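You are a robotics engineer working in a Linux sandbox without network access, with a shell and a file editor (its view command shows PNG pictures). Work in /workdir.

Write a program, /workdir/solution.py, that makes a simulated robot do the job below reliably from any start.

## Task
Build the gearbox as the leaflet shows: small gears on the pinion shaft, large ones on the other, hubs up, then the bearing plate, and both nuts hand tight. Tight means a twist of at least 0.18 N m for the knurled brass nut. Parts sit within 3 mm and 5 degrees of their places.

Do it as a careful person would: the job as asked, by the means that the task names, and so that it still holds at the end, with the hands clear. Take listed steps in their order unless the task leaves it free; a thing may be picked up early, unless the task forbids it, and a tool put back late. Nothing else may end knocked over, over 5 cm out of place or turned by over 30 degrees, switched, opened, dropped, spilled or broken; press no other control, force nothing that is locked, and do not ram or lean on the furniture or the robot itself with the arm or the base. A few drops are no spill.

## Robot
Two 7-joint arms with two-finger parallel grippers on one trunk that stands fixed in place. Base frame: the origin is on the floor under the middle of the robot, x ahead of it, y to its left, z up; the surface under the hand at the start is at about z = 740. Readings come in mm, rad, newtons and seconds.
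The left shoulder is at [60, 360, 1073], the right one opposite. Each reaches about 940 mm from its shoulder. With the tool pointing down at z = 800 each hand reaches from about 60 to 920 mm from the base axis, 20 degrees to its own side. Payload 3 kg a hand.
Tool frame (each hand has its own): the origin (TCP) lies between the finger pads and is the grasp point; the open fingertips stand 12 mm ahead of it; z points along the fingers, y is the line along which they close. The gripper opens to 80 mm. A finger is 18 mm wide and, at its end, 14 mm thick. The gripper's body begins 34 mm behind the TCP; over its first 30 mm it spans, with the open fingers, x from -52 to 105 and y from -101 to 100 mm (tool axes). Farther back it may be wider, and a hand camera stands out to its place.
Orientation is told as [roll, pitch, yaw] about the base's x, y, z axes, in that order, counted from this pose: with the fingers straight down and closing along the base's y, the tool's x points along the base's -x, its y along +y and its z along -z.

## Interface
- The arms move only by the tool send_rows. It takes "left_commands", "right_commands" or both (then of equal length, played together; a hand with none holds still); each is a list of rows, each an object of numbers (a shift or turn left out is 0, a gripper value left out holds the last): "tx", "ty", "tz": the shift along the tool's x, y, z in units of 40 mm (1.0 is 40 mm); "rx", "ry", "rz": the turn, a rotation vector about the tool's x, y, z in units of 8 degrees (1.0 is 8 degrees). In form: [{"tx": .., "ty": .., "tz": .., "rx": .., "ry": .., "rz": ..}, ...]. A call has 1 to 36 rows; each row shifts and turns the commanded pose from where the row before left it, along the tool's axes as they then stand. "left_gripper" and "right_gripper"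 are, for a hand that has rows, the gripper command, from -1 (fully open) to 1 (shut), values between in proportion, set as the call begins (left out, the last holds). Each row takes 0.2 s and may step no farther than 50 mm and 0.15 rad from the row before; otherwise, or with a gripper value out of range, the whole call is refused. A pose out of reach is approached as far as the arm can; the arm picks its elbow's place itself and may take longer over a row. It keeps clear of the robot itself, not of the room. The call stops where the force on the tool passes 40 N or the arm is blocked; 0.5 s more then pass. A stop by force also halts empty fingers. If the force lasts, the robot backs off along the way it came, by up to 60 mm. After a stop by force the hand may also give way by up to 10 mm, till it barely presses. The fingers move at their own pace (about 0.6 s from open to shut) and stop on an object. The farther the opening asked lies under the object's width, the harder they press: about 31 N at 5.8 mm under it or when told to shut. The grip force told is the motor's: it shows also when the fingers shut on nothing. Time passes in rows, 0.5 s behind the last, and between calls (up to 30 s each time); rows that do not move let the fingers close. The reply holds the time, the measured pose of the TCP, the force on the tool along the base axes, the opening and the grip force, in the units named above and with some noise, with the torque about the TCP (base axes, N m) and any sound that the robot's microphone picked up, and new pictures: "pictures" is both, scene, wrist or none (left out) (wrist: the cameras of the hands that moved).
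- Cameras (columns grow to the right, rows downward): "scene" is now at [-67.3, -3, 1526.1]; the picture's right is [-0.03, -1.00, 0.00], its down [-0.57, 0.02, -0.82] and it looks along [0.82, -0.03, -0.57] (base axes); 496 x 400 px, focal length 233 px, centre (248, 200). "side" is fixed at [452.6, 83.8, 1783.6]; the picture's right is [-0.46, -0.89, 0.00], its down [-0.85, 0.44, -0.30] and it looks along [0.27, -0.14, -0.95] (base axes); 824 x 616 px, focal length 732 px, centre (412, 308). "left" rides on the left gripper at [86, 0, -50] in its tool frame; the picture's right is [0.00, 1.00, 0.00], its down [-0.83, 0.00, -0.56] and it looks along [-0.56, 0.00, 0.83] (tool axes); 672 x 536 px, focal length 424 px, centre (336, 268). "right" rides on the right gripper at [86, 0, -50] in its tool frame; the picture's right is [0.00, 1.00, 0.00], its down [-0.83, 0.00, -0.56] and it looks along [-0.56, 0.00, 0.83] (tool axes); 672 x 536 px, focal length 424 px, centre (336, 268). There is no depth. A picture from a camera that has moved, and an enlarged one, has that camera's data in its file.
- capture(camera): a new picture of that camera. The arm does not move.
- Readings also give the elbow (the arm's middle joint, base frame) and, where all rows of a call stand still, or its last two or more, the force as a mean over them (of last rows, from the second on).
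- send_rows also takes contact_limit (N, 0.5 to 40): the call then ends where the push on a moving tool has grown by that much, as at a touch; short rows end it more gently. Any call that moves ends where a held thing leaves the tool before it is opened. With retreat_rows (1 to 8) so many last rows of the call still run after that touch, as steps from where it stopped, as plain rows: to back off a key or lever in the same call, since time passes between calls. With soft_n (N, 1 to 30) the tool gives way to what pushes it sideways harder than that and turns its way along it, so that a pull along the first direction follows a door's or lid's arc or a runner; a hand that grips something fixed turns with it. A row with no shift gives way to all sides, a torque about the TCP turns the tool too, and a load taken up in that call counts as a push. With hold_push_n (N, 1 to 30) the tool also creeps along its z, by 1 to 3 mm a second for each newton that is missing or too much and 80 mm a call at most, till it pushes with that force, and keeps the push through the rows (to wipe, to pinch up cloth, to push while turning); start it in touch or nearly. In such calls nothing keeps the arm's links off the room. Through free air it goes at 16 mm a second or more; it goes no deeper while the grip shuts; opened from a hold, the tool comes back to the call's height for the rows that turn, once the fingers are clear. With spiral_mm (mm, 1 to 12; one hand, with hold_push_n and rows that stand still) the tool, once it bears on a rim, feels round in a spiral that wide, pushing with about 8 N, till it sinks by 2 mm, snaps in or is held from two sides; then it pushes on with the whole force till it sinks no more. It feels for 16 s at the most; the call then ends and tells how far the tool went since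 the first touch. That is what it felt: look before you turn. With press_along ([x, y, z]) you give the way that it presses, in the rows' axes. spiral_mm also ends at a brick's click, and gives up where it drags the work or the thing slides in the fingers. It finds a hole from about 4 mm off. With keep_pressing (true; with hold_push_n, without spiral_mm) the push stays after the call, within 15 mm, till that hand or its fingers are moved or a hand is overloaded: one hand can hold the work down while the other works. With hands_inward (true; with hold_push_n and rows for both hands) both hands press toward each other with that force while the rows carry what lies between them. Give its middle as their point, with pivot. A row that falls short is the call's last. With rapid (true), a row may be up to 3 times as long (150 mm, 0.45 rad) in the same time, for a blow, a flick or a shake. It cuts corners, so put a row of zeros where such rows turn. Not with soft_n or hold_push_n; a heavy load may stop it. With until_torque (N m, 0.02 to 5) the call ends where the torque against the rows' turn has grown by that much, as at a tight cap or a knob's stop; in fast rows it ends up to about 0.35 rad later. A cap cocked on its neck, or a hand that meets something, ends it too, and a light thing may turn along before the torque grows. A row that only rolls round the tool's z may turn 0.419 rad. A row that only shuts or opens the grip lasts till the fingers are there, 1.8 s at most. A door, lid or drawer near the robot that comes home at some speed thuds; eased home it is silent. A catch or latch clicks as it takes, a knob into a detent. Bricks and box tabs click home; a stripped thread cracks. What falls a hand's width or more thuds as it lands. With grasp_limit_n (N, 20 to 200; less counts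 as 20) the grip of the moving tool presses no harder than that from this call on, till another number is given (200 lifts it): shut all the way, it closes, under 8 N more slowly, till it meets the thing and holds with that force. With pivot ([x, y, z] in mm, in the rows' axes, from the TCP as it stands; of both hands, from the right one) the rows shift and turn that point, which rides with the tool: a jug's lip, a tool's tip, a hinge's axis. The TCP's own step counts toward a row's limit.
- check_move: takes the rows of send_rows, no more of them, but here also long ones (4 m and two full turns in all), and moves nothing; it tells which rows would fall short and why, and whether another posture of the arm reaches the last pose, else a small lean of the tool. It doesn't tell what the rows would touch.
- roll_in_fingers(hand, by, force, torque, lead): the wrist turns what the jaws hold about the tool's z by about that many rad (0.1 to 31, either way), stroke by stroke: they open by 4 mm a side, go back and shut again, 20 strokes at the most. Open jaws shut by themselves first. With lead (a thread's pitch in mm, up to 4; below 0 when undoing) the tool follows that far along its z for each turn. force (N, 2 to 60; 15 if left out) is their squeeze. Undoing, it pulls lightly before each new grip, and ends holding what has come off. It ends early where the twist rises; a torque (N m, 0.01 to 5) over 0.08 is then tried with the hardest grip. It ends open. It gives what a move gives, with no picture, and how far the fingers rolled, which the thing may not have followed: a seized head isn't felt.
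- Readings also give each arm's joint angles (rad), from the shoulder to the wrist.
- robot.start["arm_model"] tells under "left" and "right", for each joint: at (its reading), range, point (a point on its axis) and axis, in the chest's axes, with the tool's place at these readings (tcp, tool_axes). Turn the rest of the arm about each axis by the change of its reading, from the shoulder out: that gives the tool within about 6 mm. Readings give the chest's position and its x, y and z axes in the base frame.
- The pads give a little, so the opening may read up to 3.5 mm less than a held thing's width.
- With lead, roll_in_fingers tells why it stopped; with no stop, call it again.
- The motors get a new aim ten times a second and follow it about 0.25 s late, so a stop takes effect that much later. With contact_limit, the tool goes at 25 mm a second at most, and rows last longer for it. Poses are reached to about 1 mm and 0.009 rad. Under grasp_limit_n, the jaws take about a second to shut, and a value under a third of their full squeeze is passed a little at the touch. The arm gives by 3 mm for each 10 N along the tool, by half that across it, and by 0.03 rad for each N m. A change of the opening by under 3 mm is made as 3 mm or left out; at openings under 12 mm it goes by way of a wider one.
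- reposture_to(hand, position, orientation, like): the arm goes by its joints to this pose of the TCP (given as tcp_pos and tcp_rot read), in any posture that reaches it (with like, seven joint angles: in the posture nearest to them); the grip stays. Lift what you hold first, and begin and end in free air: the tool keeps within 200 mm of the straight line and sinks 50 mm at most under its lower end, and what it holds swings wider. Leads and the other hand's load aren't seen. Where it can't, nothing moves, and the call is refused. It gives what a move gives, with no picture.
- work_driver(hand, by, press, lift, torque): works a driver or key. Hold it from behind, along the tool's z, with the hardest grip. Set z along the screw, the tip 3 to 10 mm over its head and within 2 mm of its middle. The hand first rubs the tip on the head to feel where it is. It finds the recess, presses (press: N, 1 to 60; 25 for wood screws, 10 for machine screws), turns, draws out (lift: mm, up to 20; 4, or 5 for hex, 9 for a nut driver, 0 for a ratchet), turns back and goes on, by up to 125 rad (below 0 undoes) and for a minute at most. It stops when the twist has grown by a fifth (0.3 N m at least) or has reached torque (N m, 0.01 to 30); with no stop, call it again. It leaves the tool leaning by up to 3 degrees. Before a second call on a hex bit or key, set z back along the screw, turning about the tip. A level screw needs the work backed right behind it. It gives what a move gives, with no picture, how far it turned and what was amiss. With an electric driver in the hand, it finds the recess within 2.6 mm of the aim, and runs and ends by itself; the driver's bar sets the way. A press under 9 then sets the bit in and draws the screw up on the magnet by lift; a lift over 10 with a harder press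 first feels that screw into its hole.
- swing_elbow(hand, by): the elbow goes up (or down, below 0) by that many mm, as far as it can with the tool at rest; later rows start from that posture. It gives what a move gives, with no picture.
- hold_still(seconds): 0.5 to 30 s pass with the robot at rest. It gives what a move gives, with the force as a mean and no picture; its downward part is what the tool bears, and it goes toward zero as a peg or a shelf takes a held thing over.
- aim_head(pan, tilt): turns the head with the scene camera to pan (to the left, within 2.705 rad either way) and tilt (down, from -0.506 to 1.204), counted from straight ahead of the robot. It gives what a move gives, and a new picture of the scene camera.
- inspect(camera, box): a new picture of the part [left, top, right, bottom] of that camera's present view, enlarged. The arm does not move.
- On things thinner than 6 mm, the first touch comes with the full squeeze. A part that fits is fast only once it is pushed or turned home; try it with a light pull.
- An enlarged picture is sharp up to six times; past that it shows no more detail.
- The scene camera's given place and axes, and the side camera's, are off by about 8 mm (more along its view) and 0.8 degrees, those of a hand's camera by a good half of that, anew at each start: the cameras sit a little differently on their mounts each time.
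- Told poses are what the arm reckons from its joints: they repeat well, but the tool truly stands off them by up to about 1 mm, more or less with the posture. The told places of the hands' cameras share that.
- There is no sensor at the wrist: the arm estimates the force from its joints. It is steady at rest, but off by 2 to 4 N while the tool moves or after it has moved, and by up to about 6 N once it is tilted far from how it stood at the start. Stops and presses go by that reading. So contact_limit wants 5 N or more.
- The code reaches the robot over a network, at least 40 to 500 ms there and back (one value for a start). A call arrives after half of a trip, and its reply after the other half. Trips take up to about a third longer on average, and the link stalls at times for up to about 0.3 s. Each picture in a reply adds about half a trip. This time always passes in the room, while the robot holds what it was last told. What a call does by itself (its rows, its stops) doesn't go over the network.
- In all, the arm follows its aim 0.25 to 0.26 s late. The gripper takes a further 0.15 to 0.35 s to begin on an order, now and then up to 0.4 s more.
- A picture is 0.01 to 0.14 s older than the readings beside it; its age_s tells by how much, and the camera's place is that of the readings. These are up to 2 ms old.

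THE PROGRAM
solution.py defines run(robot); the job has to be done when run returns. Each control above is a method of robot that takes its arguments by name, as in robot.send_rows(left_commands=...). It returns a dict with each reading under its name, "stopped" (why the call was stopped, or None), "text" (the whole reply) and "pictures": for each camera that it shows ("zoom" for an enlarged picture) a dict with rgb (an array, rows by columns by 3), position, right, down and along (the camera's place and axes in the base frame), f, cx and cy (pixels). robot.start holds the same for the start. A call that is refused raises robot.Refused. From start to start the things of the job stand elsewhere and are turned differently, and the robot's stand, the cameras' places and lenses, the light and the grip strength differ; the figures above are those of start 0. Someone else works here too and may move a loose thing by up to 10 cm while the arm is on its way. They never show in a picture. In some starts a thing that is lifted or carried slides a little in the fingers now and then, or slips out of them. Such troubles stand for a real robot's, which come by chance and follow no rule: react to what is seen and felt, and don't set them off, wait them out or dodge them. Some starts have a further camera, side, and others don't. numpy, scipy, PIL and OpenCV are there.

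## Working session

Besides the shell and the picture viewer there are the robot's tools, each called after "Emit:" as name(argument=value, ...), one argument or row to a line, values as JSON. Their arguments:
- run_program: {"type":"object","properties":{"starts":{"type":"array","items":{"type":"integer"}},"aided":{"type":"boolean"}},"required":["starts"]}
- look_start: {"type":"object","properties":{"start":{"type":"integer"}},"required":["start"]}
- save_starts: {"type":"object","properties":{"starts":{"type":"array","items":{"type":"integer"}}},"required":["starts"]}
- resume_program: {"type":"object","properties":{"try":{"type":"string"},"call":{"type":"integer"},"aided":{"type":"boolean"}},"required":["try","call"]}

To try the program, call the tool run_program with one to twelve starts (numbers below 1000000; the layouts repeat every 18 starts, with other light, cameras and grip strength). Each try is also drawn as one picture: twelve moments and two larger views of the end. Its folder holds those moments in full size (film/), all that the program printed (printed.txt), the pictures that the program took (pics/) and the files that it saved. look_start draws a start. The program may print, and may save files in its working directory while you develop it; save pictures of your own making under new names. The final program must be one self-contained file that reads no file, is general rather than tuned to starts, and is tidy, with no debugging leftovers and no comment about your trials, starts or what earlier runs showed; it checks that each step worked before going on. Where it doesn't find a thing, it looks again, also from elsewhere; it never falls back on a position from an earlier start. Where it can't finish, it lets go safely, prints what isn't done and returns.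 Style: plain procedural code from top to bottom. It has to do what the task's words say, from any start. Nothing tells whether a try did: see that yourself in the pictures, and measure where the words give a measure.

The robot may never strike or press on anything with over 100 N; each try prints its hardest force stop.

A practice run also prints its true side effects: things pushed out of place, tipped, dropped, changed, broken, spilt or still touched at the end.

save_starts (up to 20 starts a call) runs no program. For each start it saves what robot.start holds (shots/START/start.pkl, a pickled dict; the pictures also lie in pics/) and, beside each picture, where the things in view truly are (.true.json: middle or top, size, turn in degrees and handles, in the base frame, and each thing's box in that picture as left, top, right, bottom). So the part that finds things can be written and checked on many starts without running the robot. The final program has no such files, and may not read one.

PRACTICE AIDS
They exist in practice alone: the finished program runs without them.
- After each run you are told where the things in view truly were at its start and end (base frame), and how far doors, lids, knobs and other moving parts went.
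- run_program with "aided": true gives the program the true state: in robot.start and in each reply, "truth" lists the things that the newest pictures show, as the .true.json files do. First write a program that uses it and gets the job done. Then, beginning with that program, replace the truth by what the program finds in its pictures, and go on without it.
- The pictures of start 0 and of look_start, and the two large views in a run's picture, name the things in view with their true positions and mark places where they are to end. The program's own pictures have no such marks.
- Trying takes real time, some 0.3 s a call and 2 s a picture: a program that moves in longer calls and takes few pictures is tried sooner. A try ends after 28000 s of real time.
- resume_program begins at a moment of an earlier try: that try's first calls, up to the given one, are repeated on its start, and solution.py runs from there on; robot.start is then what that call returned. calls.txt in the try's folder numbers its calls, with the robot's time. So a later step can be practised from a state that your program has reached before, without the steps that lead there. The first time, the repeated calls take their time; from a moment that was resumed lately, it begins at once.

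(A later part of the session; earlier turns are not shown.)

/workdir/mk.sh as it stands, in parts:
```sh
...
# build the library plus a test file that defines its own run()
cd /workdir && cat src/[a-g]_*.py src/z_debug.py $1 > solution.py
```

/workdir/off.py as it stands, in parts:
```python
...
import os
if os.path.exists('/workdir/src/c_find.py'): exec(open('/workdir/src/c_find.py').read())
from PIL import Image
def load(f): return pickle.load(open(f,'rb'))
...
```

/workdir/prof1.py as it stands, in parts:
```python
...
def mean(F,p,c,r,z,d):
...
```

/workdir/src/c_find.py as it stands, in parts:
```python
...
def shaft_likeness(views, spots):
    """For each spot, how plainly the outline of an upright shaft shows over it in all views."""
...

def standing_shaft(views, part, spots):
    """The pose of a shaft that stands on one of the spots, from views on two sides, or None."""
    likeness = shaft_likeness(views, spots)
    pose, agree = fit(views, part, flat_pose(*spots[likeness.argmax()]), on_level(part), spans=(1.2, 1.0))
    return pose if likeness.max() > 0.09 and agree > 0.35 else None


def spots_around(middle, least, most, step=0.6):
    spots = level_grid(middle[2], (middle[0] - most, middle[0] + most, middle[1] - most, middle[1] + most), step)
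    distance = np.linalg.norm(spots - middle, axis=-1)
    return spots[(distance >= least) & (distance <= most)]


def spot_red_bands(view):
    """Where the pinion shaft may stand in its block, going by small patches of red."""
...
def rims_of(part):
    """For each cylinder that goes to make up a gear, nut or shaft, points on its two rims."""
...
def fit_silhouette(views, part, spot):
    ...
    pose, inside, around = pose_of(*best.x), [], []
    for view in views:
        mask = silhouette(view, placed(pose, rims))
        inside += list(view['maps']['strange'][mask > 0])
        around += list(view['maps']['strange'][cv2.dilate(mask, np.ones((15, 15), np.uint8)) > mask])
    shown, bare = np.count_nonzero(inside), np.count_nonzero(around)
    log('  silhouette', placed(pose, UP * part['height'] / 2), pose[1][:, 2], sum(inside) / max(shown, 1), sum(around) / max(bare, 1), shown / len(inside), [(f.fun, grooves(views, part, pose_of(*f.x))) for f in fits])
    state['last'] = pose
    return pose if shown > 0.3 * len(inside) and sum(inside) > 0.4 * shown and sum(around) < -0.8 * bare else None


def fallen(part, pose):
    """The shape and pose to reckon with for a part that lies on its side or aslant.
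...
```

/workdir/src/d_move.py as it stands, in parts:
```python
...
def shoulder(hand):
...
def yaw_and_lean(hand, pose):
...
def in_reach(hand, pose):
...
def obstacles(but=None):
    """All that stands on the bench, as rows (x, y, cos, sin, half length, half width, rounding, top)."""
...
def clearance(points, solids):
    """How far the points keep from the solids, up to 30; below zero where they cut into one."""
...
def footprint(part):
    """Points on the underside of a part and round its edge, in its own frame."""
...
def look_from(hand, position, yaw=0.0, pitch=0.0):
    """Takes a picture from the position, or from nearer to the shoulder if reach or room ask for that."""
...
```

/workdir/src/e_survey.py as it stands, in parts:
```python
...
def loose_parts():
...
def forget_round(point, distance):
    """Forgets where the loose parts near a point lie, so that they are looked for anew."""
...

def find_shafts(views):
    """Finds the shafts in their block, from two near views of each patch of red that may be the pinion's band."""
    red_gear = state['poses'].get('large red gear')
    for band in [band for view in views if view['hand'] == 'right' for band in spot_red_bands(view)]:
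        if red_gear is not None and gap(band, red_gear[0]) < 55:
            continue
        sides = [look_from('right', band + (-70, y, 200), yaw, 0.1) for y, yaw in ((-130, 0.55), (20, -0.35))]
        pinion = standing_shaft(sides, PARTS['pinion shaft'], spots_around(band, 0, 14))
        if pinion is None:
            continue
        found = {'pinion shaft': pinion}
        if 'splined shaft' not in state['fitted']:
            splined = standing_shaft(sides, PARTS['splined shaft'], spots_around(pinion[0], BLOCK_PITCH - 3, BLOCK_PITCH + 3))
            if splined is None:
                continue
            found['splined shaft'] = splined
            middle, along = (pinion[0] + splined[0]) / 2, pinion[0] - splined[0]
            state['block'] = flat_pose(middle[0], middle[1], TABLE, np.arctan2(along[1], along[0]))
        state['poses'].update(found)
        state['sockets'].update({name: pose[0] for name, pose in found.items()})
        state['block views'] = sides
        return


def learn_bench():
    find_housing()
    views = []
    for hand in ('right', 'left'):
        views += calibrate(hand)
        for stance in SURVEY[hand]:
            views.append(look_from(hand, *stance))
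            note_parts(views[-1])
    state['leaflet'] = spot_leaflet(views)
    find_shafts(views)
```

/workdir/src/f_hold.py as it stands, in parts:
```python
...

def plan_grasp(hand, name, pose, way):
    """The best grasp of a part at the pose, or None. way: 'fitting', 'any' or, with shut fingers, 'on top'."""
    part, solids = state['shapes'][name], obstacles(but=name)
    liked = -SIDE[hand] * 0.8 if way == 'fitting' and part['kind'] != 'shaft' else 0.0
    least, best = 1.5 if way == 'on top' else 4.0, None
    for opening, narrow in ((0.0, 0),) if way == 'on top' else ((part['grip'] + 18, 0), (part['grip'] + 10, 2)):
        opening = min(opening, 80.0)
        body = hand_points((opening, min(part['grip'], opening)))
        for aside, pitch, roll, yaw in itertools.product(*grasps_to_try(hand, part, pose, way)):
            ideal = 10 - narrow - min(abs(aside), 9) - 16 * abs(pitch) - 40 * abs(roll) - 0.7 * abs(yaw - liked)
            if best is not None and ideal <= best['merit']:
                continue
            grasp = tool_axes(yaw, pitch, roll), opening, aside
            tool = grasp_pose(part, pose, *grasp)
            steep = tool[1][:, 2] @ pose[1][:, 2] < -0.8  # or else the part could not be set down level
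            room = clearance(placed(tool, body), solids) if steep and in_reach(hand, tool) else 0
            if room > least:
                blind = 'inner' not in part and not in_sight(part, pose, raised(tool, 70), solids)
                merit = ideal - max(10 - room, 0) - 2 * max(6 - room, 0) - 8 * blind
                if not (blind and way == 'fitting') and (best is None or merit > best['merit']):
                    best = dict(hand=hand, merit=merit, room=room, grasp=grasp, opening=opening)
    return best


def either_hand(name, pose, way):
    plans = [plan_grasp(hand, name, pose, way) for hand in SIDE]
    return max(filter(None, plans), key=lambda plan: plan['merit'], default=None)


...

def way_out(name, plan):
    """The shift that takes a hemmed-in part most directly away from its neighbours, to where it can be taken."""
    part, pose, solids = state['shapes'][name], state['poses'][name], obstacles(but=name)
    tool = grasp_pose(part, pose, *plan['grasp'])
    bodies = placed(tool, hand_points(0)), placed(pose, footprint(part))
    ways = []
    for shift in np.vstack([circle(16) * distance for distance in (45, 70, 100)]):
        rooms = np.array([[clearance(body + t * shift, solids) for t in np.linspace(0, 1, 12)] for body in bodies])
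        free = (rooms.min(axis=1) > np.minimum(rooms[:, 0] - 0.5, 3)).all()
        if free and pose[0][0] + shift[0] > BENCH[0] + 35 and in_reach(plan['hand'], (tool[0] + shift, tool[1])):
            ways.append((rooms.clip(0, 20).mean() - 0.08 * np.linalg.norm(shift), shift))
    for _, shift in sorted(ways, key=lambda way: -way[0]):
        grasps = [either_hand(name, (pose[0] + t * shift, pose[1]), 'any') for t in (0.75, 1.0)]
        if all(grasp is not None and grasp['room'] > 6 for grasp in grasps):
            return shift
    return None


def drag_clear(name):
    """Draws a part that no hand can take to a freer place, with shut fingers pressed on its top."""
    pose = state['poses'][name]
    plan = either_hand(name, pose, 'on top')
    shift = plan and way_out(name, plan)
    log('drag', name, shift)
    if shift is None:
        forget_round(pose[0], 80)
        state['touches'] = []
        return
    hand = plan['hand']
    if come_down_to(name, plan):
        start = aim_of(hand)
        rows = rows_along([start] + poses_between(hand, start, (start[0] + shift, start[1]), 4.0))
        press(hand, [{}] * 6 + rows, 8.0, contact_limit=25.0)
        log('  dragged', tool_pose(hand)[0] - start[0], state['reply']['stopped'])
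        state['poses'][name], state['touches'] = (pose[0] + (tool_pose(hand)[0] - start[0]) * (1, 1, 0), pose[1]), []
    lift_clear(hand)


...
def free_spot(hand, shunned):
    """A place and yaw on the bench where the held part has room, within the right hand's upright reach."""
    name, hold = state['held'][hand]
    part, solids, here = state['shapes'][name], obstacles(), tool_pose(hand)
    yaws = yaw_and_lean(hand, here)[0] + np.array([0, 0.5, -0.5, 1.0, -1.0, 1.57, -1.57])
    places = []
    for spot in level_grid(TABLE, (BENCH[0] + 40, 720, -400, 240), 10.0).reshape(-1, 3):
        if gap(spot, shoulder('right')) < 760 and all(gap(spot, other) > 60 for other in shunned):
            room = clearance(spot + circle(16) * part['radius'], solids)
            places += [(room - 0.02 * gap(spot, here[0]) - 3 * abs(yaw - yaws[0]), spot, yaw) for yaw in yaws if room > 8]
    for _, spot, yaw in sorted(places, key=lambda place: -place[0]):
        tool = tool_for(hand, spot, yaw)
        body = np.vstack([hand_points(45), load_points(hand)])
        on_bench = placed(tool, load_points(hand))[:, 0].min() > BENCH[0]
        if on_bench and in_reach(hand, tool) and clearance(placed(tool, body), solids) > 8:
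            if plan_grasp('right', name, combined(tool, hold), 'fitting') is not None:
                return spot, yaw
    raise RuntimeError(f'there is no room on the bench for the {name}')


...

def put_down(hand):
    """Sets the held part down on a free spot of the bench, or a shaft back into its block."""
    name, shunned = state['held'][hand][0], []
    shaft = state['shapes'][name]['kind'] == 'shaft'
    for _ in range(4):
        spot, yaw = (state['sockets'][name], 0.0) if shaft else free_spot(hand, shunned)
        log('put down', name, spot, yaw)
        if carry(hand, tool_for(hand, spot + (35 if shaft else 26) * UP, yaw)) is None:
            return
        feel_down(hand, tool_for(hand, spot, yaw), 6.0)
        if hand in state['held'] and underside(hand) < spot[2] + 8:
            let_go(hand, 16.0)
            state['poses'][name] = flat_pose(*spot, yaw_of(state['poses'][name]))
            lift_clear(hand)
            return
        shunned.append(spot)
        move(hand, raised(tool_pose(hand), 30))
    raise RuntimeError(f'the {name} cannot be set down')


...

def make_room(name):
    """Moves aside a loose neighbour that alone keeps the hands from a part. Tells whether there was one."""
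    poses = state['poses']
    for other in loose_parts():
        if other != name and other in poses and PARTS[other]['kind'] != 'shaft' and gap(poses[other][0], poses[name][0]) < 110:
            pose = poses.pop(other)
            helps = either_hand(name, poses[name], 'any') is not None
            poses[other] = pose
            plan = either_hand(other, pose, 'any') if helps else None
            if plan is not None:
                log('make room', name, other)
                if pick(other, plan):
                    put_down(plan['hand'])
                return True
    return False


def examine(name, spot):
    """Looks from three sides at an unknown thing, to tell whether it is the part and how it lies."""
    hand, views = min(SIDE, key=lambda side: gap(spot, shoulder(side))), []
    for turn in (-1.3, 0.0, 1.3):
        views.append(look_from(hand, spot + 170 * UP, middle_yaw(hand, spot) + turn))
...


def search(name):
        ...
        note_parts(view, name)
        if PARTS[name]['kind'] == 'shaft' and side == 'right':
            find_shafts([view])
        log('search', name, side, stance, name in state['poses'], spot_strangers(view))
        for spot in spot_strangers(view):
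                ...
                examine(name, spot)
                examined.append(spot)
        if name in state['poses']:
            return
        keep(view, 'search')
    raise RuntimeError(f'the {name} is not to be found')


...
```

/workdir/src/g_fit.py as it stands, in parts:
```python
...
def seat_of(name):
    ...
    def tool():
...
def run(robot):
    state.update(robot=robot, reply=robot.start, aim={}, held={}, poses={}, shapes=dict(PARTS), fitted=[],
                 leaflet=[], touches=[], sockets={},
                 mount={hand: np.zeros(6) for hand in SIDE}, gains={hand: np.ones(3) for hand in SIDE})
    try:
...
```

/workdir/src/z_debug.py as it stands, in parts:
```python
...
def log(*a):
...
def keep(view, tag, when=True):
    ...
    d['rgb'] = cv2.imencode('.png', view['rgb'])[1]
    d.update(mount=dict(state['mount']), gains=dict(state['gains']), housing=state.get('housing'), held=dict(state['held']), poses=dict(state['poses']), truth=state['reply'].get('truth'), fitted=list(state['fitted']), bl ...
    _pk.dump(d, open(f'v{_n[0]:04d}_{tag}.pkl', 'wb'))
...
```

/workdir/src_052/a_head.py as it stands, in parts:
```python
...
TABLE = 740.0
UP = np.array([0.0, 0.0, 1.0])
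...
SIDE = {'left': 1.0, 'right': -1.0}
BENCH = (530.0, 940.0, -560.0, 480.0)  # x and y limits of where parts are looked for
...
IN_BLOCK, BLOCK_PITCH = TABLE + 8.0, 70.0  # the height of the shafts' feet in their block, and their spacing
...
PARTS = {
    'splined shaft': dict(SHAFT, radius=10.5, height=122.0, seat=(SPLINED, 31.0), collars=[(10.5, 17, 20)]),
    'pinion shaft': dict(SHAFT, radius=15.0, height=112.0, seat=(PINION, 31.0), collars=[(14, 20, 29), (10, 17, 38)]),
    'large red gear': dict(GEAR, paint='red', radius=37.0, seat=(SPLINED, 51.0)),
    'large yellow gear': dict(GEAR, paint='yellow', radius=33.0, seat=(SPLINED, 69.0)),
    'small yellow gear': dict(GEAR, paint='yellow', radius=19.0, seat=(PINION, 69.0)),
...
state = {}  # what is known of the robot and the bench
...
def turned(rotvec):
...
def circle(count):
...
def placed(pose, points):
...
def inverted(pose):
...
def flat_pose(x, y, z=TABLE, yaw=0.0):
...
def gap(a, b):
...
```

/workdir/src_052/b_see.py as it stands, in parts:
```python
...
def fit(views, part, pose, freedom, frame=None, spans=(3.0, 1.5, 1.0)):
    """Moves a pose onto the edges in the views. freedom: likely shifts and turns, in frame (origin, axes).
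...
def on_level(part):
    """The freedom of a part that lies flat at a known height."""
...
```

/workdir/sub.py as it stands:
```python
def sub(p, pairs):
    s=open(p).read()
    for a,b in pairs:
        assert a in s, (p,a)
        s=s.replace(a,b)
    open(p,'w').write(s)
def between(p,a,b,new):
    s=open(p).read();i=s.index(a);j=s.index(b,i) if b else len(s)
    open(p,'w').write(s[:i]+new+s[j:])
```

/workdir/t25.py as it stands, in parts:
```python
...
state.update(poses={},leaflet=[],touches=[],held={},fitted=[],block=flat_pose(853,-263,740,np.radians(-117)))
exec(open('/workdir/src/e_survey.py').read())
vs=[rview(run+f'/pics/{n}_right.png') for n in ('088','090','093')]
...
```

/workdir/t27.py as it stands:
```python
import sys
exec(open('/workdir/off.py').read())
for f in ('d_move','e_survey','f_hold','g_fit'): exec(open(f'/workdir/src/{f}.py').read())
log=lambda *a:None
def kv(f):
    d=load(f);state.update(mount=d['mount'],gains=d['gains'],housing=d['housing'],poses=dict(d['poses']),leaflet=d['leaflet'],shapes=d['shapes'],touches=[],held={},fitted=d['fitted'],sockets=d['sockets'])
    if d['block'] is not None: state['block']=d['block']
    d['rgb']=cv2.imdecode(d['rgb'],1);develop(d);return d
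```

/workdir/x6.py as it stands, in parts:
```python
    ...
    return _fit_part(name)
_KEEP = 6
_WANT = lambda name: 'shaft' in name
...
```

```bash
cd /workdir && python - <<'E'
exec(open('sub.py').read())
between('src/c_find.py','def standing_shaft','def spots_around','''def standing_shaft(views, part, spots, least=0.0):
    """The pose of a shaft on one of the spots, from views on two sides, or None. least: agreement asked of each."""
    likeness = shaft_likeness(views, spots)
    pose, agree = fit(views, part, flat_pose(*spots[likeness.argmax()]), on_level(part), spans=(1.2, 1.0))
    in_each = all(fit([view], part, pose, [1e-3] * 6, spans=(1.0,))[1] >= least for view in views)
    return pose if likeness.max() > 0.09 and agree > 0.35 and in_each else None


''')
between('src/e_survey.py','def find_shafts','def learn_bench','''def foot_height(spot):
    """How high a shaft's foot stands at the spot: in a socket of the block, on the block or on the bench."""
    x, y, _ = abs(placed(inverted(state['block']), spot))
    if np.hypot(x - BLOCK_PITCH / 2, y) < 6:
        return IN_BLOCK
    return TABLE + 24 if x < 55 and y < 20 else TABLE


def find_splined(views, pinion):
    """Finds the splined shaft in the block beside the pinion shaft or, if the block is known, anywhere near."""
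    part = PARTS['splined shaft']
    if 'block' in state and foot_height(pinion) == IN_BLOCK:
        socket = placed(state['block'], (-BLOCK_PITCH / 2, 0, IN_BLOCK - TABLE))
        return (standing_shaft(views, part, spots_around(socket, 0, 4))
                or standing_shaft(views, part, spots_around(pinion, 20, 170, 1.0), least=0.4))
    splined = standing_shaft(views, part, spots_around(pinion, BLOCK_PITCH - 3, BLOCK_PITCH + 3))
    if splined is not None:
        middle, along = (pinion + splined[0]) / 2, pinion - splined[0]
        state['block'] = flat_pose(middle[0], middle[1], TABLE, np.arctan2(along[1], along[0]))
    return splined


def find_shafts(views):
    """Finds the standing shafts, from two near views of each patch of red that may be the pinion's band."""
    red_gear = state['poses'].get('large red gear')
    for band in [band for view in views if view['hand'] == 'right' for band in spot_red_bands(view)]:
        if red_gear is not None and gap(band, red_gear[0]) < 55:
            continue
        sides = [look_from('right', band + (-70, y, 200), yaw, 0.1) for y, yaw in ((-130, 0.55), (20, -0.35))]
        found = {'pinion shaft': standing_shaft(sides, PARTS['pinion shaft'], spots_around(band, 0, 14))}
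        if found['pinion shaft'] and 'splined shaft' not in state['fitted']:
            found['splined shaft'] = find_splined(sides, found['pinion shaft'][0])
        if all(found.values()):
            for name, (foot, _) in found.items():
                state['poses'][name] = flat_pose(foot[0], foot[1], foot_height(foot))
                state['stood'][name], state['shapes'][name] = state['poses'][name][0], PARTS[name]
            state['block views'] = sides
            return


''')
sub('src/f_hold.py',[("state['sockets'][name]","state['stood'][name]"),
('or a shaft back into its block."""','or a shaft back to where it stood."""'),
("""        if PARTS[name]['kind'] == 'shaft' and side == 'right':
            find_shafts([view])
        log('search'""","        log('search'"),
("""                examined.append(spot)
""","""                examined.append(spot)
        if name not in state['poses'] and PARTS[name]['kind'] == 'shaft':
            find_shafts([view])
"""),
("""            return shift
    return None
""","""            return shift
    return max(ways, key=lambda way: way[0] - 0.2 * gap(pose[0] + way[1], shoulder(plan['hand'])))[1] if ways else None
"""),
('''    """The shift that takes a hemmed-in part most directly away from its neighbours, to where it can be taken."""''',
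 '''    """The shift that takes a hemmed-in part to where it can be taken, or else at least nearer to the robot."""'''),
])
sub('src/g_fit.py',[("sockets={}","stood={}")])
sub('src/z_debug.py',[("sockets=dict(state['sockets'])","sockets=dict(state['stood'])")])
sub('src/c_find.py',[("    return pose if shown > 0.3 * len(inside) and sum(inside) > 0.4 * shown and sum(around) < -0.8 * bare else None",
"""    suits = shown > 0.3 * len(inside) and sum(inside) > 0.35 * shown and sum(around) < -0.8 * bare
    return pose if suits and (part['kind'] != 'shaft' or abs(pose[1][2, 2]) < 0.65) else None""")])
E
cat > mkres.py <<'E'
# mkres.py RUN PKL LOSTNAME extra.py : solution that resumes with the state in a kept view
import sys,pickle,base64,glob,os
run,pk,extra=sys.argv[1:4]
d=pickle.load(open(sorted(glob.glob(f'runs/{run}/{pk}*.pkl'))[0],'rb'))
st={k:d[k] for k in ('mount','gains','housing','poses','block','leaflet','fitted')};st['stood']=d['sockets']
open('xr.py','w').write(f'''
def learn_bench():
    import base64
    state.update(_pk.loads(base64.b64decode({base64.b64encode(pickle.dumps(st))!r})), working='right')
    _done.extend(state['fitted']); state['fitted'] = []
_done = []
_fp = fit_part
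def fit_part(name):
    if name in _done: return True
    if {extra}: raise RuntimeError('the test is over')
    return _fp(name)
''')
os.system('sh mk.sh xr.py')
E
python mkres.py 055_start9 v "name=='pinion shaft'"
```

```text
(no output)
```

Emit:
resume_program(
  try="055_start9",
  call=50,
  aided=true,
)

```text
start 9: the program ran to its end; ended at 368 s after 104 calls; force stops 0; side effects: none; picture: runs/056_start9/film.png
truly, at the start (base frame, mm): pinion shaft middle [842.0, -288.0, 804.0], turned -88.0 degrees; splined shaft middle [845.0, -358.0, 809.0], turned -88.0 degrees; large red marked gear middle [609.0, -250.0, 749.0], turned -81.0 degrees; large yellow marked gear middle [690.0, 167.0, 749.0], turned -79.0 degrees; small yellow marked gear middle [635.0, -360.0, 749.0], turned 101.0 degrees; large green marked gear middle [737.0, -238.0, 749.0], turned -157.0 degrees; small green marked gear middle [573.0, 165.0, 749.0], turned 125.0 degrees; large blue marked gear middle [746.0, -359.0, 749.0], turned -163.0 degrees; small blue marked gear middle [641.0, 259.0, 749.0], turned 159.0 degrees; bearing plate middle [591.0, -54.0, 746.0], turned -78.0 degrees; knurled brass nut middle [596.0, 73.0, 747.0], turned -28.0 degrees; knurled brass nut middle [831.0, 201.0, 747.0], turned -6.0 degrees
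truly, at the end (base frame, mm): pinion shaft middle [842.0, -289.0, 804.0], turned -89.0 degrees; splined shaft middle [849.0, -182.0, 749.0], turned -69.0 degrees; large red marked gear middle [609.0, -250.0, 749.0], turned -81.0 degrees; large yellow marked gear middle [690.0, 167.0, 749.0], turned -79.0 degrees; small yellow marked gear middle [635.0, -360.0, 749.0], turned 101.0 degrees; large green marked gear middle [737.0, -238.0, 749.0], turned -157.0 degrees; small green marked gear middle [573.0, 165.0, 749.0], turned 125.0 degrees; large blue marked gear middle [746.0, -359.0, 749.0], turned -163.0 degrees; small blue marked gear middle [641.0, 259.0, 749.0], turned 159.0 degrees; bearing plate middle [591.0, -54.0, 746.0], turned -78.0 degrees; knurled brass nut middle [596.0, 73.0, 747.0], turned -28.0 degrees; knurled brass nut middle [831.0, 201.0, 747.0], turned -6.0 degrees; shaft block middle [844.0, -324.0, 752.0], turned -88.0 degrees
Stopped, as the splined shaft could not be taken. Not fitted: splined shaft, pinion shaft, large red gear, large yellow gear, small yellow gear, large green gear, small green gear, large blue gear, small blue gear, bearing plate, first nut, second nut
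```

```bash
cd /workdir && for d in runs/056*; do echo == $d; cat $d/log.txt | grep -v "silhouette\|sight\|search" | cut -c1-190 | head -40; done
```

```text
== runs/056_start9
91 #0 poses {small yellow gear: [634.8 -359.4 740.0], large red gear: [608.9 -249.5 740.0], small green gear: [574.0 164.5 740.0], small blue gear: [641.2 258.3 740.0], first nut: [596.4 73.
105 #8 examine splined shaft [856.8 -163.1 750.0] True (((857.0 -163.0 749.0) 106.0 92))
105 #8 drag splined shaft [-0.000 -45.0 0.000]
105 #8 come down right splined shaft [870.4 -158.3 770.6] (0.430 [0.125 -0.273 0.000]) room 3.18 (0.000 0)
122 #12   dragged [-0.068 -45.1 -8.83] None
140 #21 examine splined shaft [849.0 -181.3 750.0] True (((849.0 -182.0 749.0) -69.0 92))
140 #21 drag splined shaft None
162 #29 examine splined shaft [845.8 -182.9 750.0] True (((849.0 -182.0 749.0) -69.0 92))
162 #29 drag splined shaft None
184 #37 examine splined shaft [846.9 -182.7 750.0] True (((849.0 -182.0 749.0) -69.0 92))
184 #37 drag splined shaft None
206 #45 examine splined shaft [846.3 -182.7 750.0] True (((849.0 -182.0 749.0) -69.0 92))
206 #45 drag splined shaft None
227 #53 examine splined shaft [845.4 -182.9 750.0] True (((849.0 -182.0 749.0) -69.0 92))
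227 #53 drag splined shaft None
250 #61 examine splined shaft [845.0 -183.1 750.0] True (((849.0 -182.0 749.0) -69.0 92))
250 #61 drag splined shaft None
271 #69 examine splined shaft [843.2 -183.8 750.0] True (((849.0 -182.0 749.0) -69.0 92))
271 #69 drag splined shaft None
293 #77 examine splined shaft [845.0 -183.0 750.0] True (((849.0 -182.0 749.0) -69.0 92))
293 #77 drag splined shaft None
316 #85 examine splined shaft [846.1 -182.5 750.0] True (((849.0 -182.0 749.0) -69.0 92))
316 #85 drag splined shaft None
338 #93 examine splined shaft [840.3 -184.9 750.0] True (((849.0 -182.0 749.0) -69.0 92))
338 #93 drag splined shaft None
359 #101 examine splined shaft [845.1 -183.5 750.0] True (((849.0 -182.0 749.0) -69.0 92))
359 #101 drag splined shaft None
359 #102 FAILED the splined shaft could not be taken ((pinion shaft (842.0 -289.0 804.0) 0) (splined shaft (849.0 -182.0 749.0) 92) (large red mark (609.0 -250.0 749.0) 0) (large yellow m (6
```

```bash
cd /workdir && cat > t31.py <<'E'
exec(open('/workdir/t27.py').read())
import collections
from multiprocessing import Pool
np.set_printoptions(precision=2,suppress=True)
pick=lambda *a:False
def test(i):
    rng=np.random.default_rng(i)
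    s=rng.choice([0,1,2,3,6,7,8,9]);k=rng.choice(['spl','pin'])
    d=load(sorted(glob.glob(f'runs/054_start{s}/*first_spl.pkl'))[0])
    state.update(housing=d['housing'],poses=dict(d['poses']),leaflet=d['leaflet'],shapes=dict(PARTS),touches=[],held={},fitted=[],block=d['block'])
    name='splined shaft' if k=='spl' else 'pinion shaft';part=PARTS[name]
    if k=='pin': state['poses']['splined shaft']=seat_of('splined shaft');state['fitted']=['splined shaft'];del state['poses'][name]
    while True:
        t=rng.uniform(0,0.55);c=d['sockets'][name]*(1-t)+t*seat_of(name)[0]+rng.normal(0,55,3)
        yaw=rng.uniform(-np.pi,np.pi);sl=np.radians(92 if k=='spl' else 95)
        axes=turned(UP*yaw)@turned((0,sl,0));c[2]=749 if k=='spl' else 752
        pose=c-axes[:,2]*part['height']/2,axes
        pts=placed(pose,rims_of(part)).reshape(-1,3);pts=np.vstack([pts,np.linspace(pts[:20],pts[20:40],10).reshape(-1,3)])
        if clearance(pts,obstacles())>0 and c[0]<900: break
    state['shapes'][name],state['poses'][name]=fallen(part,pose);pose=state['poses'][name]
    if plan_grasp('right',name,pose,'fitting'): r='fitting'
    elif either_hand(name,pose,'any'): r='any'
    elif make_room(name): r='room'
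    else:
        plan=either_hand(name,pose,'on top')
        sh=plan and way_out(name,plan)
        r='no top' if plan is None else 'no way' if sh is None else 'drag' if either_hand(name,(pose[0]+sh,pose[1]),'any') else 'nearer'
    return r,k,c[:2].round(),round(np.degrees(yaw))
with Pool(2) as P: R=P.map(test,range(90),chunksize=3)
print(collections.Counter(r[0] for r in R))
for r in R:
    if r[0] in ('no top','no way','nearer'): print(*r)
E
export OMP_NUM_THREADS=1 OPENBLAS_NUM_THREADS=1; time python t31.py
```

```text
Counter({'no way': 38, 'any': 20, 'room': 11, 'drag': 10, 'fitting': 5, 'nearer': 5, 'no top': 1})
no way pin [ 855. -176.] 178
no way pin [ 795. -198.] 26
no way spl [ 892. -262.] -28
no way pin [ 885. -158.] -124
no way spl [ 877. -180.] 172
no way pin [ 881. -198.] 147
no way pin [ 862. -100.] 89
no way pin [ 869. -128.] -113
no way spl [ 798. -378.] 111
no way pin [ 876. -214.] -66
nearer spl [ 896. -251.] -87
no way pin [ 860. -192.] 33
nearer spl [ 899. -431.] 98
nearer spl [ 825. -210.] -128
no way spl [ 882. -223.] -10
no way pin [ 854. -157.] -116
no way pin [ 862. -209.] -25
no way pin [ 825. -210.] 13
no way pin [ 829. -221.] -145
no way pin [ 829. -213.] -149
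no way spl [ 889. -166.] -173
no way spl [ 839. -179.] -160
no way pin [ 896. -226.] -92
nearer pin [ 854. -228.] -168
no way spl [ 872. -139.] -75
no way spl [ 838. -185.] 0
no top pin [ 892. -169.] 34
no way pin [ 813. -205.] 1
no way pin [ 858. -172.] 52
no way pin [ 870. -164.] -143
no way pin [ 877. -194.] 64
no way pin [ 870. -176.] 24
no way spl [ 899. -269.] -102
no way pin [ 855. -171.] 24
no way pin [ 853. -200.] 23
no way spl [ 856. -187.] 1
no way pin [ 880. -131.] -55
no way pin [ 854. -117.] -69
no way spl [ 886. -212.] 7
no way pin [ 885. -228.] -48
no way pin [ 868. -243.] -18
no way spl [ 855. -195.] -169
nearer spl [ 782. -361.] 106
no way pin [ 813. -204.] 46
real	0m32.429s
user	1m3.901s
sys	0m0.072s
```

```bash
cd /workdir && python - <<'E'
exec(open('sub.py').read())
between('t31.py',"    if plan_grasp('right'","with Pool","""    r=''
    for it in range(6):
        pose=state['poses'][name]
        if either_hand(name,pose,'any'): r+='A';break
        near=[n for n in loose_parts() if n in state['poses'] and PARTS[n]['kind']!='shaft' and gap(state['poses'][n][0],pose[0])<140]
        if near:
            del state['poses'][min(near,key=lambda n:gap(state['poses'][n][0],pose[0]))];r+='r';continue
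        plan=either_hand(name,pose,'on top')
        sh=plan and way_out(name,plan)
        if sh is None: r+='T' if plan is None else 'W';break
        state['poses'][name]=pose[0]+sh,pose[1];r+='d'
    return r,k,c[:2].round(),round(np.degrees(yaw)),plan and (round(plan['room'],1),np.round(yaw_and_lean('right',(pose[0],plan['grasp'][0]))[0],1)) if r[-1]!='A' else 0
""")
sub('t31.py',[("if r[0] in ('no top','no way','nearer')","if r[0][-1]!='A'")])
E
export OMP_NUM_THREADS=1 OPENBLAS_NUM_THREADS=1; time python t31.py | sed 's/np.float64//g'
```

```text
Counter({'A': 25, 'W': 23, 'rW': 11, 'rA': 11, 'rrdA': 8, 'rdA': 5, 'dA': 2, 'rddA': 1, 'ddddA': 1, 'ddA': 1, 'rdW': 1, 'T': 1})
rW pin [ 855. -176.] 178 ((6.4), (-1.6))
W spl [ 892. -262.] -28 ((4.0), (-0.2))
W pin [ 885. -158.] -124 ((7.7), (0.4))
rW spl [ 877. -180.] 172 ((5.6), (3.1))
rW pin [ 881. -198.] 147 ((7.7), (0.2))
W pin [ 862. -100.] 89 ((5.9), (3.3))
W pin [ 869. -128.] -113 ((5.8), (3.0))
W pin [ 876. -214.] -66 ((4.6), (0.3))
W pin [ 860. -192.] 33 ((11.4), (3.2))
W spl [ 882. -223.] -10 ((4.0), (0.0))
rW pin [ 854. -157.] -116 ((5.6), (2.2))
W pin [ 862. -209.] -25 ((5.3), (1.2))
rdW pin [ 825. -210.] 13 ((9.9), (-0.3))
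rW pin [ 829. -213.] -149 ((7.7), (-1.4))
rW spl [ 889. -166.] -173 ((4.0), (2.9))
rW spl [ 839. -179.] -160 ((10.6), (-1.2))
W pin [ 896. -226.] -92 ((9.1), (-0.1))
W spl [ 872. -139.] -75 ((5.9), (0.5))
W spl [ 838. -185.] 0 ((4.0), (2.8))
T pin [ 892. -169.] 34 None
rW pin [ 813. -205.] 1 ((9.7), (0.3))
W pin [ 858. -172.] 52 ((6.1), (0.6))
rW pin [ 870. -164.] -143 ((6.8), (0.4))
W pin [ 877. -194.] 64 ((7.7), (0.3))
W pin [ 870. -176.] 24 ((11.9), (3.3))
W spl [ 899. -269.] -102 ((3.6), (-0.2))
W pin [ 855. -171.] 24 ((7.7), (0.5))
W pin [ 853. -200.] 23 ((7.7), (0.2))
W spl [ 856. -187.] 1 ((1.8), (0.2))
W pin [ 880. -131.] -55 ((3.7), (0.5))
W pin [ 854. -117.] -69 ((5.6), (3.3))
W spl [ 886. -212.] 7 ((9.1), (0.4))
W pin [ 885. -228.] -48 ((6.0), (0.8))
W pin [ 868. -243.] -18 ((6.4), (0.4))
rW spl [ 855. -195.] -169 ((8.9), (-0.0))
rW pin [ 813. -204.] 46 ((12.5), (0.0))
real	0m25.430s
user	0m49.688s
sys	0m0.095s
```

```bash
cd /workdir && cp -r src src_056 && python - <<'E'
exec(open('sub.py').read())
sub('src/f_hold.py',[
('''def plan_grasp(hand, name, pose, way):
    """The best grasp of a part at the pose, or None. way: 'fitting', 'any' or, with shut fingers, 'on top'."""
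''','''def plan_grasp(hand, name, pose, way, shifts=((0, 0, 0),)):
    """The best grasp of a part at the pose, or None. It has to leave the hand room at all the shifts.

    way: 'fitting', 'any' or, with shut fingers, 'on top'.
    """
'''),
("            room = clearance(placed(tool, body), solids) if steep and in_reach(hand, tool) else 0\n",
"""            room = 30.0 if steep and in_reach(hand, tool) and in_reach(hand, (tool[0] + shifts[-1], tool[1])) else 0
            for shift in shifts:
                room = room > least and min(room, clearance(placed(tool, body) + shift, solids))
"""),
("""def either_hand(name, pose, way):
    plans = [plan_grasp(hand, name, pose, way) for hand in SIDE]""","""def either_hand(name, pose, *way):
    plans = [plan_grasp(hand, name, pose, *way) for hand in SIDE]"""),
])
between('src/f_hold.py','def way_out','    hand = plan[','''def way_out(name):
    """A shift that takes a hemmed-in part to where it can be taken, or at least nearer, and a plan for it."""
    part, pose, solids = state['shapes'][name], state['poses'][name], obstacles(but=name)
    body, ways = placed(pose, footprint(part)), []
    for shift in np.vstack([circle(16) * distance for distance in (45, 70, 100)]):
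        rooms = np.array([clearance(body + t * shift, solids) for t in np.linspace(0, 1, 12)])
        if rooms.min() > min(rooms[0] - 0.5, 2) and body[:, 0].min() + shift[0] > BENCH[0] + 20:
            grasps = [either_hand(name, (pose[0] + t * shift, pose[1]), 'any') for t in (0.75, 1.0)]
            if all(grasp is not None and grasp['room'] > 6 for grasp in grasps):
                ways.append((100 + rooms.clip(0, 20).mean() - 0.08 * np.linalg.norm(shift), shift))
            elif shift[0] < 1:
                ways.append((rooms.clip(0, 20).mean() - 0.2 * shift[0], shift))
    for _, shift in sorted(ways, key=lambda way: -way[0]):
        plan = either_hand(name, pose, 'on top', np.linspace(0, 1, 8)[:, None] * shift)
        if plan is not None:
            return shift, plan
    return None, None


def drag_clear(name):
    """Draws a part that no hand can take to a freer place, with shut fingers pressed on its top."""
    pose, (shift, plan) = state['poses'][name], way_out(name)
    log('drag', name, shift)
    if shift is None:
        forget_round(pose[0], 80)
        state['touches'] = []
        return
''')
sub('t31.py',[("""        plan=either_hand(name,pose,'on top')
        sh=plan and way_out(name,plan)
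""","""        sh,plan=way_out(name)
"""),("r+='T' if plan is None else 'W'","r+='W'")])
E
export OMP_NUM_THREADS=1 OPENBLAS_NUM_THREADS=1; time python t31.py | sed 's/np.float64//g'
```

```text
Counter({'A': 25, 'rdA': 13, 'W': 13, 'rA': 11, 'rrdA': 8, 'rW': 5, 'dA': 4, 'dddddd': 3, 'drdA': 3, 'ddA': 2, 'dW': 1, 'drdrdA': 1, 'dddA': 1})
rW pin [ 855. -176.] 178 None
dW pin [ 885. -158.] -124 None
rW spl [ 877. -180.] 172 None
W pin [ 862. -100.] 89 None
W pin [ 869. -128.] -113 None
W pin [ 876. -214.] -66 None
dddddd spl [ 896. -251.] -87 ((4.0), (-0.0))
W spl [ 882. -223.] -10 None
rW pin [ 854. -157.] -116 None
W pin [ 862. -209.] -25 None
rW spl [ 889. -166.] -173 None
dddddd pin [ 896. -226.] -92 ((3.7), (0.5))
W spl [ 872. -139.] -75 None
W spl [ 838. -185.] 0 None
W pin [ 892. -169.] 34 None
rW pin [ 870. -164.] -143 None
W pin [ 877. -194.] 64 None
W pin [ 853. -200.] 23 None
W spl [ 856. -187.] 1 None
W pin [ 880. -131.] -55 None
dddddd pin [ 854. -117.] -69 ((4.7), (3.4))
W pin [ 885. -228.] -48 None
real	1m59.956s
user	3m55.315s
sys	0m0.078s
```

```bash
cd /workdir && python - <<'E'
exec(open('sub.py').read())
between('src/f_hold.py','def make_room','def examine','''def make_room(name):
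    """Takes the nearest loose part away from a hemmed-in one. Tells whether there was one to take."""
    poses, room = state['poses'], 140 if PARTS[name]['kind'] == 'shaft' else 60
    place = poses[name][0]
    others = [other for other in loose_parts() if other != name and other in poses and PARTS[other]['kind'] != 'shaft']
    for other in sorted(others, key=lambda other: gap(poses[other][0], place)):
        plan = either_hand(other, poses[other], 'any') if gap(poses[other][0], place) < room else None
        if plan is not None:
            log('make room', name, other)
            if pick(other, plan):
                put_down(plan['hand'], (place, room + 20))
            return True
    return False


''')
sub('src/f_hold.py',[
('''def put_down(hand):
    """Sets the held part down on a free spot of the bench, or a shaft back to where it stood."""
    name, shunned = state['held'][hand][0], []
''','''def put_down(hand, *shunned):
    """Sets the held part on a free spot of the bench, or a shaft where it stood. shunned: (point, distance)."""
    name = state['held'][hand][0]
'''),
("shunned.append(spot)","shunned += ((spot, 60),)"),
("all(gap(spot, other) > 60 for other in shunned)","all(gap(spot, point) > distance for point, distance in shunned)"),
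])
E
sed -i 's/^_KEEP = 6/_KEEP = 7/' x6.py; sh mk.sh x6.py
```

```text
(no output)
```

Emit:
run_program(
  starts=[0,2,4,6,8,11],
  aided=true,
)

```text
start 0: the program ran to its end; ended at 585 s after 191 calls; force stops 0; side effects: none; picture: runs/057_start0/film.png
truly, at the start (base frame, mm): pinion shaft middle [855.0, -272.0, 804.0], turned -106.0 degrees; splined shaft middle [836.0, -339.0, 809.0], turned -106.0 degrees; large red marked gear middle [610.0, -265.0, 749.0], turned -63.0 degrees; large yellow marked gear middle [729.0, 220.0, 749.0], turned -114.0 degrees; small yellow marked gear middle [588.0, -374.0, 749.0], turned 106.0 degrees; large green marked gear middle [729.0, -214.0, 749.0], turned -147.0 degrees; small green marked gear middle [599.0, 206.0, 749.0], turned 134.0 degrees; large blue marked gear middle [717.0, -313.0, 749.0], turned -157.0 degrees; small blue marked gear middle [602.0, 299.0, 749.0], turned 171.0 degrees; bearing plate middle [629.0, -44.0, 746.0], turned -85.0 degrees; knurled brass nut middle [606.0, 116.0, 747.0], turned -13.0 degrees; knurled brass nut middle [895.0, 175.0, 747.0], turned -5.0 degrees
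truly, at the end (base frame, mm): pinion shaft middle [925.0, -171.0, 752.0], turned -111.0 degrees; splined shaft middle [760.0, -94.0, 832.0], turned -104.0 degrees; large red marked gear middle [610.0, -265.0, 749.0], turned -63.0 degrees; large yellow marked gear middle [729.0, 220.0, 749.0], turned -114.0 degrees; small yellow marked gear middle [588.0, -374.0, 749.0], turned 106.0 degrees; large green marked gear middle [729.0, -214.0, 749.0], turned -147.0 degrees; small green marked gear middle [599.0, 206.0, 749.0], turned 134.0 degrees; large blue marked gear middle [717.0, -313.0, 749.0], turned -157.0 degrees; small blue marked gear middle [602.0, 299.0, 749.0], turned 171.0 degrees; bearing plate middle [629.0, -44.0, 746.0], turned -85.0 degrees; knurled brass nut middle [606.0, 116.0, 747.0], turned -13.0 degrees; knurled brass nut middle [895.0, 175.0, 747.0], turned -5.0 degrees
Stopped, as the pinion shaft could not be taken. Not fitted: pinion shaft, large red gear, large yellow gear, small yellow gear, large green gear, small green gear, large blue gear, small blue gear, bearing plate, first nut, second nut

start 2: the program ran to its end; ended at 527 s after 150 calls; force stops 0; side effects: none; picture: runs/057_start2/film.png
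truly, at the start (base frame, mm): pinion shaft middle [844.0, -264.0, 804.0], turned -73.0 degrees; splined shaft middle [864.0, -330.0, 809.0], turned -73.0 degrees; large red marked gear middle [605.0, -259.0, 749.0], turned -48.0 degrees; large yellow marked gear middle [711.0, 165.0, 749.0], turned -76.0 degrees; small yellow marked gear middle [577.0, -361.0, 749.0], turned 85.0 degrees; large green marked gear middle [719.0, -245.0, 749.0], turned -136.0 degrees; small green marked gear middle [610.0, 206.0, 749.0], turned 101.0 degrees; large blue marked gear middle [725.0, -373.0, 749.0], turned 167.0 degrees; small blue marked gear middle [750.0, 320.0, 749.0], turned 140.0 degrees; bearing plate middle [625.0, -40.0, 746.0], turned -94.0 degrees; knurled brass nut middle [663.0, 96.0, 747.0], turned 0.0 degrees; knurled brass nut middle [757.0, 246.0, 747.0], turned -9.0 degrees; shaft block middle [854.0, -297.0, 752.0], turned -73.0 degrees
truly, at the end (base frame, mm): pinion shaft middle [843.0, -264.0, 804.0], turned -72.0 degrees; splined shaft middle [857.0, -178.0, 752.0], turned -20.0 degrees; large red marked gear middle [605.0, -259.0, 749.0], turned -48.0 degrees; large yellow marked gear middle [711.0, 165.0, 749.0], turned -76.0 degrees; small yellow marked gear middle [577.0, -361.0, 749.0], turned 85.0 degrees; large green marked gear middle [719.0, -245.0, 749.0], turned -136.0 degrees; small green marked gear middle [610.0, 206.0, 749.0], turned 101.0 degrees; large blue marked gear middle [725.0, -373.0, 749.0], turned 167.0 degrees; small blue marked gear middle [750.0, 320.0, 749.0], turned 140.0 degrees; bearing plate middle [625.0, -40.0, 746.0], turned -94.0 degrees; knurled brass nut middle [663.0, 96.0, 747.0], turned 0.0 degrees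; knurled brass nut middle [757.0, 246.0, 747.0], turned -9.0 degrees
Stopped, as the splined shaft could not be taken. Not fitted: splined shaft, pinion shaft, large red gear, large yellow gear, small yellow gear, large green gear, small green gear, large blue gear, small blue gear, bearing plate, first nut, second nut

start 4: the program ran to its end; ended at 219 s after 124 calls; force stops 0; side effects: none; picture: runs/057_start4/film.png
truly, at the start (base frame, mm): pinion shaft middle [869.0, -232.0, 804.0], turned -117.0 degrees; splined shaft middle [837.0, -294.0, 809.0], turned -117.0 degrees; large red marked gear middle [604.0, -246.0, 749.0], turned -57.0 degrees; large yellow marked gear middle [716.0, 205.0, 749.0], turned -122.0 degrees; small yellow marked gear middle [723.0, -315.0, 749.0], turned 101.0 degrees; large green marked gear middle [732.0, -218.0, 749.0], turned -138.0 degrees; small green marked gear middle [574.0, 162.0, 749.0], turned 131.0 degrees; large blue marked gear middle [788.0, -403.0, 749.0], turned 175.0 degrees; small blue marked gear middle [574.0, 254.0, 749.0], turned 152.0 degrees; bearing plate middle [630.0, -28.0, 746.0], turned -104.0 degrees; knurled brass nut middle [680.0, 125.0, 747.0], turned 6.0 degrees; knurled brass nut middle [792.0, 191.0, 747.0], turned -1.0 degrees; shaft block middle [853.0, -263.0, 752.0], turned -117.0 degrees
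truly, at the end (base frame, mm): pinion shaft middle [760.0, -46.0, 827.0], turned -124.0 degrees; splined shaft middle [760.0, -94.0, 832.0], turned 17.0 degrees; large red marked gear middle [604.0, -246.0, 749.0], turned -57.0 degrees; large yellow marked gear middle [716.0, 205.0, 749.0], turned -122.0 degrees; small yellow marked gear middle [721.0, -320.0, 749.0], turned 101.0 degrees; large green marked gear middle [731.0, -218.0, 749.0], turned -137.0 degrees; small green marked gear middle [574.0, 162.0, 749.0], turned 131.0 degrees; large blue marked gear middle [788.0, -403.0, 749.0], turned 175.0 degrees; small blue marked gear middle [574.0, 254.0, 749.0], turned 152.0 degrees; bearing plate middle [630.0, -28.0, 746.0], turned -104.0 degrees; knurled brass nut middle [680.0, 125.0, 747.0], turned 6.0 degrees; knurled brass nut middle [792.0, 191.0, 747.0], turned -1.0 degrees
Stopped, as the test is over. Not fitted: large red gear, large yellow gear, small yellow gear, large green gear, small green gear, large blue gear, small blue gear, bearing plate, first nut, second nut

start 6: the program ran to its end; ended at 240 s after 132 calls; force stops 0; side effects: none; picture: runs/057_start6/film.png
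truly, at the start (base frame, mm): pinion shaft middle [848.0, -262.0, 804.0], turned -88.0 degrees; splined shaft middle [851.0, -332.0, 809.0], turned -88.0 degrees; large red marked gear middle [610.0, -239.0, 749.0], turned -86.0 degrees; large yellow marked gear middle [740.0, 202.0, 749.0], turned -95.0 degrees; small yellow marked gear middle [710.0, -437.0, 749.0], turned 88.0 degrees; large green marked gear middle [715.0, -208.0, 749.0], turned -137.0 degrees; small green marked gear middle [653.0, 92.0, 749.0], turned 99.0 degrees; large blue marked gear middle [729.0, -348.0, 749.0], turned -137.0 degrees; small blue marked gear middle [592.0, 286.0, 749.0], turned 168.0 degrees; bearing plate middle [581.0, -60.0, 746.0], turned -74.0 degrees; knurled brass nut middle [672.0, 162.0, 747.0], turned 16.0 degrees; knurled brass nut middle [842.0, 118.0, 747.0], turned 8.0 degrees; shaft block middle [849.0, -297.0, 752.0], turned -88.0 degrees
truly, at the end (base frame, mm): pinion shaft middle [976.0, -205.0, 752.0], turned -177.0 degrees; splined shaft middle [760.0, -94.0, 832.0], turned -57.0 degrees; large red marked gear middle [610.0, -239.0, 749.0], turned -86.0 degrees; large yellow marked gear middle [740.0, 202.0, 749.0], turned -95.0 degrees; small yellow marked gear middle [710.0, -437.0, 749.0], turned 88.0 degrees; large green marked gear middle [715.0, -208.0, 749.0], turned -137.0 degrees; small green marked gear middle [653.0, 92.0, 749.0], turned 99.0 degrees; large blue marked gear middle [729.0, -348.0, 749.0], turned -137.0 degrees; small blue marked gear middle [592.0, 286.0, 749.0], turned 168.0 degrees; bearing plate middle [581.0, -60.0, 746.0], turned -74.0 degrees; knurled brass nut middle [672.0, 162.0, 747.0], turned 16.0 degrees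; knurled brass nut middle [842.0, 118.0, 747.0], turned 8.0 degrees
Stopped, as the pinion shaft is not to be found. Not fitted: pinion shaft, large red gear, large yellow gear, small yellow gear, large green gear, small green gear, large blue gear, small blue gear, bearing plate, first nut, second nut

start 8: the program ran to its end; ended at 444 s after 186 calls; force stops 0; side effects: none; picture: runs/057_start8/film.png
truly, at the start (base frame, mm): pinion shaft middle [841.0, -244.0, 804.0], turned -95.0 degrees; splined shaft middle [835.0, -314.0, 809.0], turned -95.0 degrees; large red marked gear middle [622.0, -242.0, 749.0], turned -53.0 degrees; large yellow marked gear middle [706.0, 182.0, 749.0], turned -89.0 degrees; small yellow marked gear middle [623.0, -345.0, 749.0], turned 112.0 degrees; large green marked gear middle [735.0, -238.0, 749.0], turned -161.0 degrees; small green marked gear middle [602.0, 210.0, 749.0], turned 136.0 degrees; large blue marked gear middle [725.0, -377.0, 749.0], turned -157.0 degrees; small blue marked gear middle [716.0, 302.0, 749.0], turned 157.0 degrees; bearing plate middle [573.0, -37.0, 746.0], turned -81.0 degrees; knurled brass nut middle [688.0, 13.0, 747.0], turned 21.0 degrees; knurled brass nut middle [778.0, 220.0, 747.0], turned -13.0 degrees; shaft block middle [838.0, -279.0, 752.0], turned -95.0 degrees
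truly, at the end (base frame, mm): pinion shaft middle [896.0, -186.0, 752.0], turned -97.0 degrees; splined shaft middle [760.0, -94.0, 832.0], turned -105.0 degrees; large red marked gear middle [622.0, -242.0, 749.0], turned -53.0 degrees; large yellow marked gear middle [706.0, 182.0, 749.0], turned -89.0 degrees; small yellow marked gear middle [623.0, -345.0, 749.0], turned 112.0 degrees; large green marked gear middle [764.0, -210.0, 749.0], turned -164.0 degrees; small green marked gear middle [602.0, 210.0, 749.0], turned 136.0 degrees; large blue marked gear middle [725.0, -377.0, 749.0], turned -157.0 degrees; small blue marked gear middle [716.0, 302.0, 749.0], turned 157.0 degrees; bearing plate middle [573.0, -37.0, 746.0], turned -81.0 degrees; knurled brass nut middle [688.0, 13.0, 747.0], turned 21.0 degrees; knurled brass nut middle [778.0, 220.0, 747.0], turned -13.0 degrees
Stopped, as the pinion shaft could not be taken. Not fitted: pinion shaft, large red gear, large yellow gear, small yellow gear, large green gear, small green gear, large blue gear, small blue gear, bearing plate, first nut, second nut

start 11: the program ran to its end; ended at 327 s after 165 calls; force stops 0; side effects: none; picture: runs/057_start11/film.png
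truly, at the start (base frame, mm): pinion shaft middle [849.0, -276.0, 804.0], turned -90.0 degrees; splined shaft middle [849.0, -346.0, 809.0], turned -90.0 degrees; large red marked gear middle [617.0, -253.0, 749.0], turned -100.0 degrees; large yellow marked gear middle [722.0, 174.0, 749.0], turned -132.0 degrees; small yellow marked gear middle [621.0, -345.0, 749.0], turned 95.0 degrees; large green marked gear middle [737.0, -249.0, 749.0], turned -152.0 degrees; small green marked gear middle [598.0, 200.0, 749.0], turned 152.0 degrees; large blue marked gear middle [741.0, -362.0, 749.0], turned -165.0 degrees; small blue marked gear middle [662.0, 291.0, 749.0], turned -177.0 degrees; bearing plate middle [627.0, -106.0, 746.0], turned -115.0 degrees; knurled brass nut middle [621.0, 137.0, 747.0], turned 21.0 degrees; knurled brass nut middle [866.0, 121.0, 747.0], turned 30.0 degrees
truly, at the end (base frame, mm): pinion shaft middle [760.0, -46.0, 827.0], turned 122.0 degrees; splined shaft middle [760.0, -94.0, 832.0], turned 82.0 degrees; large red marked gear middle [617.0, -253.0, 749.0], turned -100.0 degrees; large yellow marked gear middle [722.0, 174.0, 749.0], turned -132.0 degrees; small yellow marked gear middle [621.0, -345.0, 749.0], turned 95.0 degrees; large green marked gear middle [737.0, -249.0, 749.0], turned -152.0 degrees; small green marked gear middle [598.0, 200.0, 749.0], turned 152.0 degrees; large blue marked gear middle [741.0, -362.0, 749.0], turned -165.0 degrees; small blue marked gear middle [662.0, 291.0, 749.0], turned -177.0 degrees; bearing plate middle [627.0, -106.0, 746.0], turned -115.0 degrees; knurled brass nut middle [621.0, 137.0, 747.0], turned 21.0 degrees; knurled brass nut middle [866.0, 121.0, 747.0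], turned 30.0 degrees
Stopped, as the right hand cannot get at the pinion shaft. Not fitted: pinion shaft, large red gear, large yellow gear, small yellow gear, large green gear, small green gear, large blue gear, small blue gear, bearing plate, first nut, second nut
```

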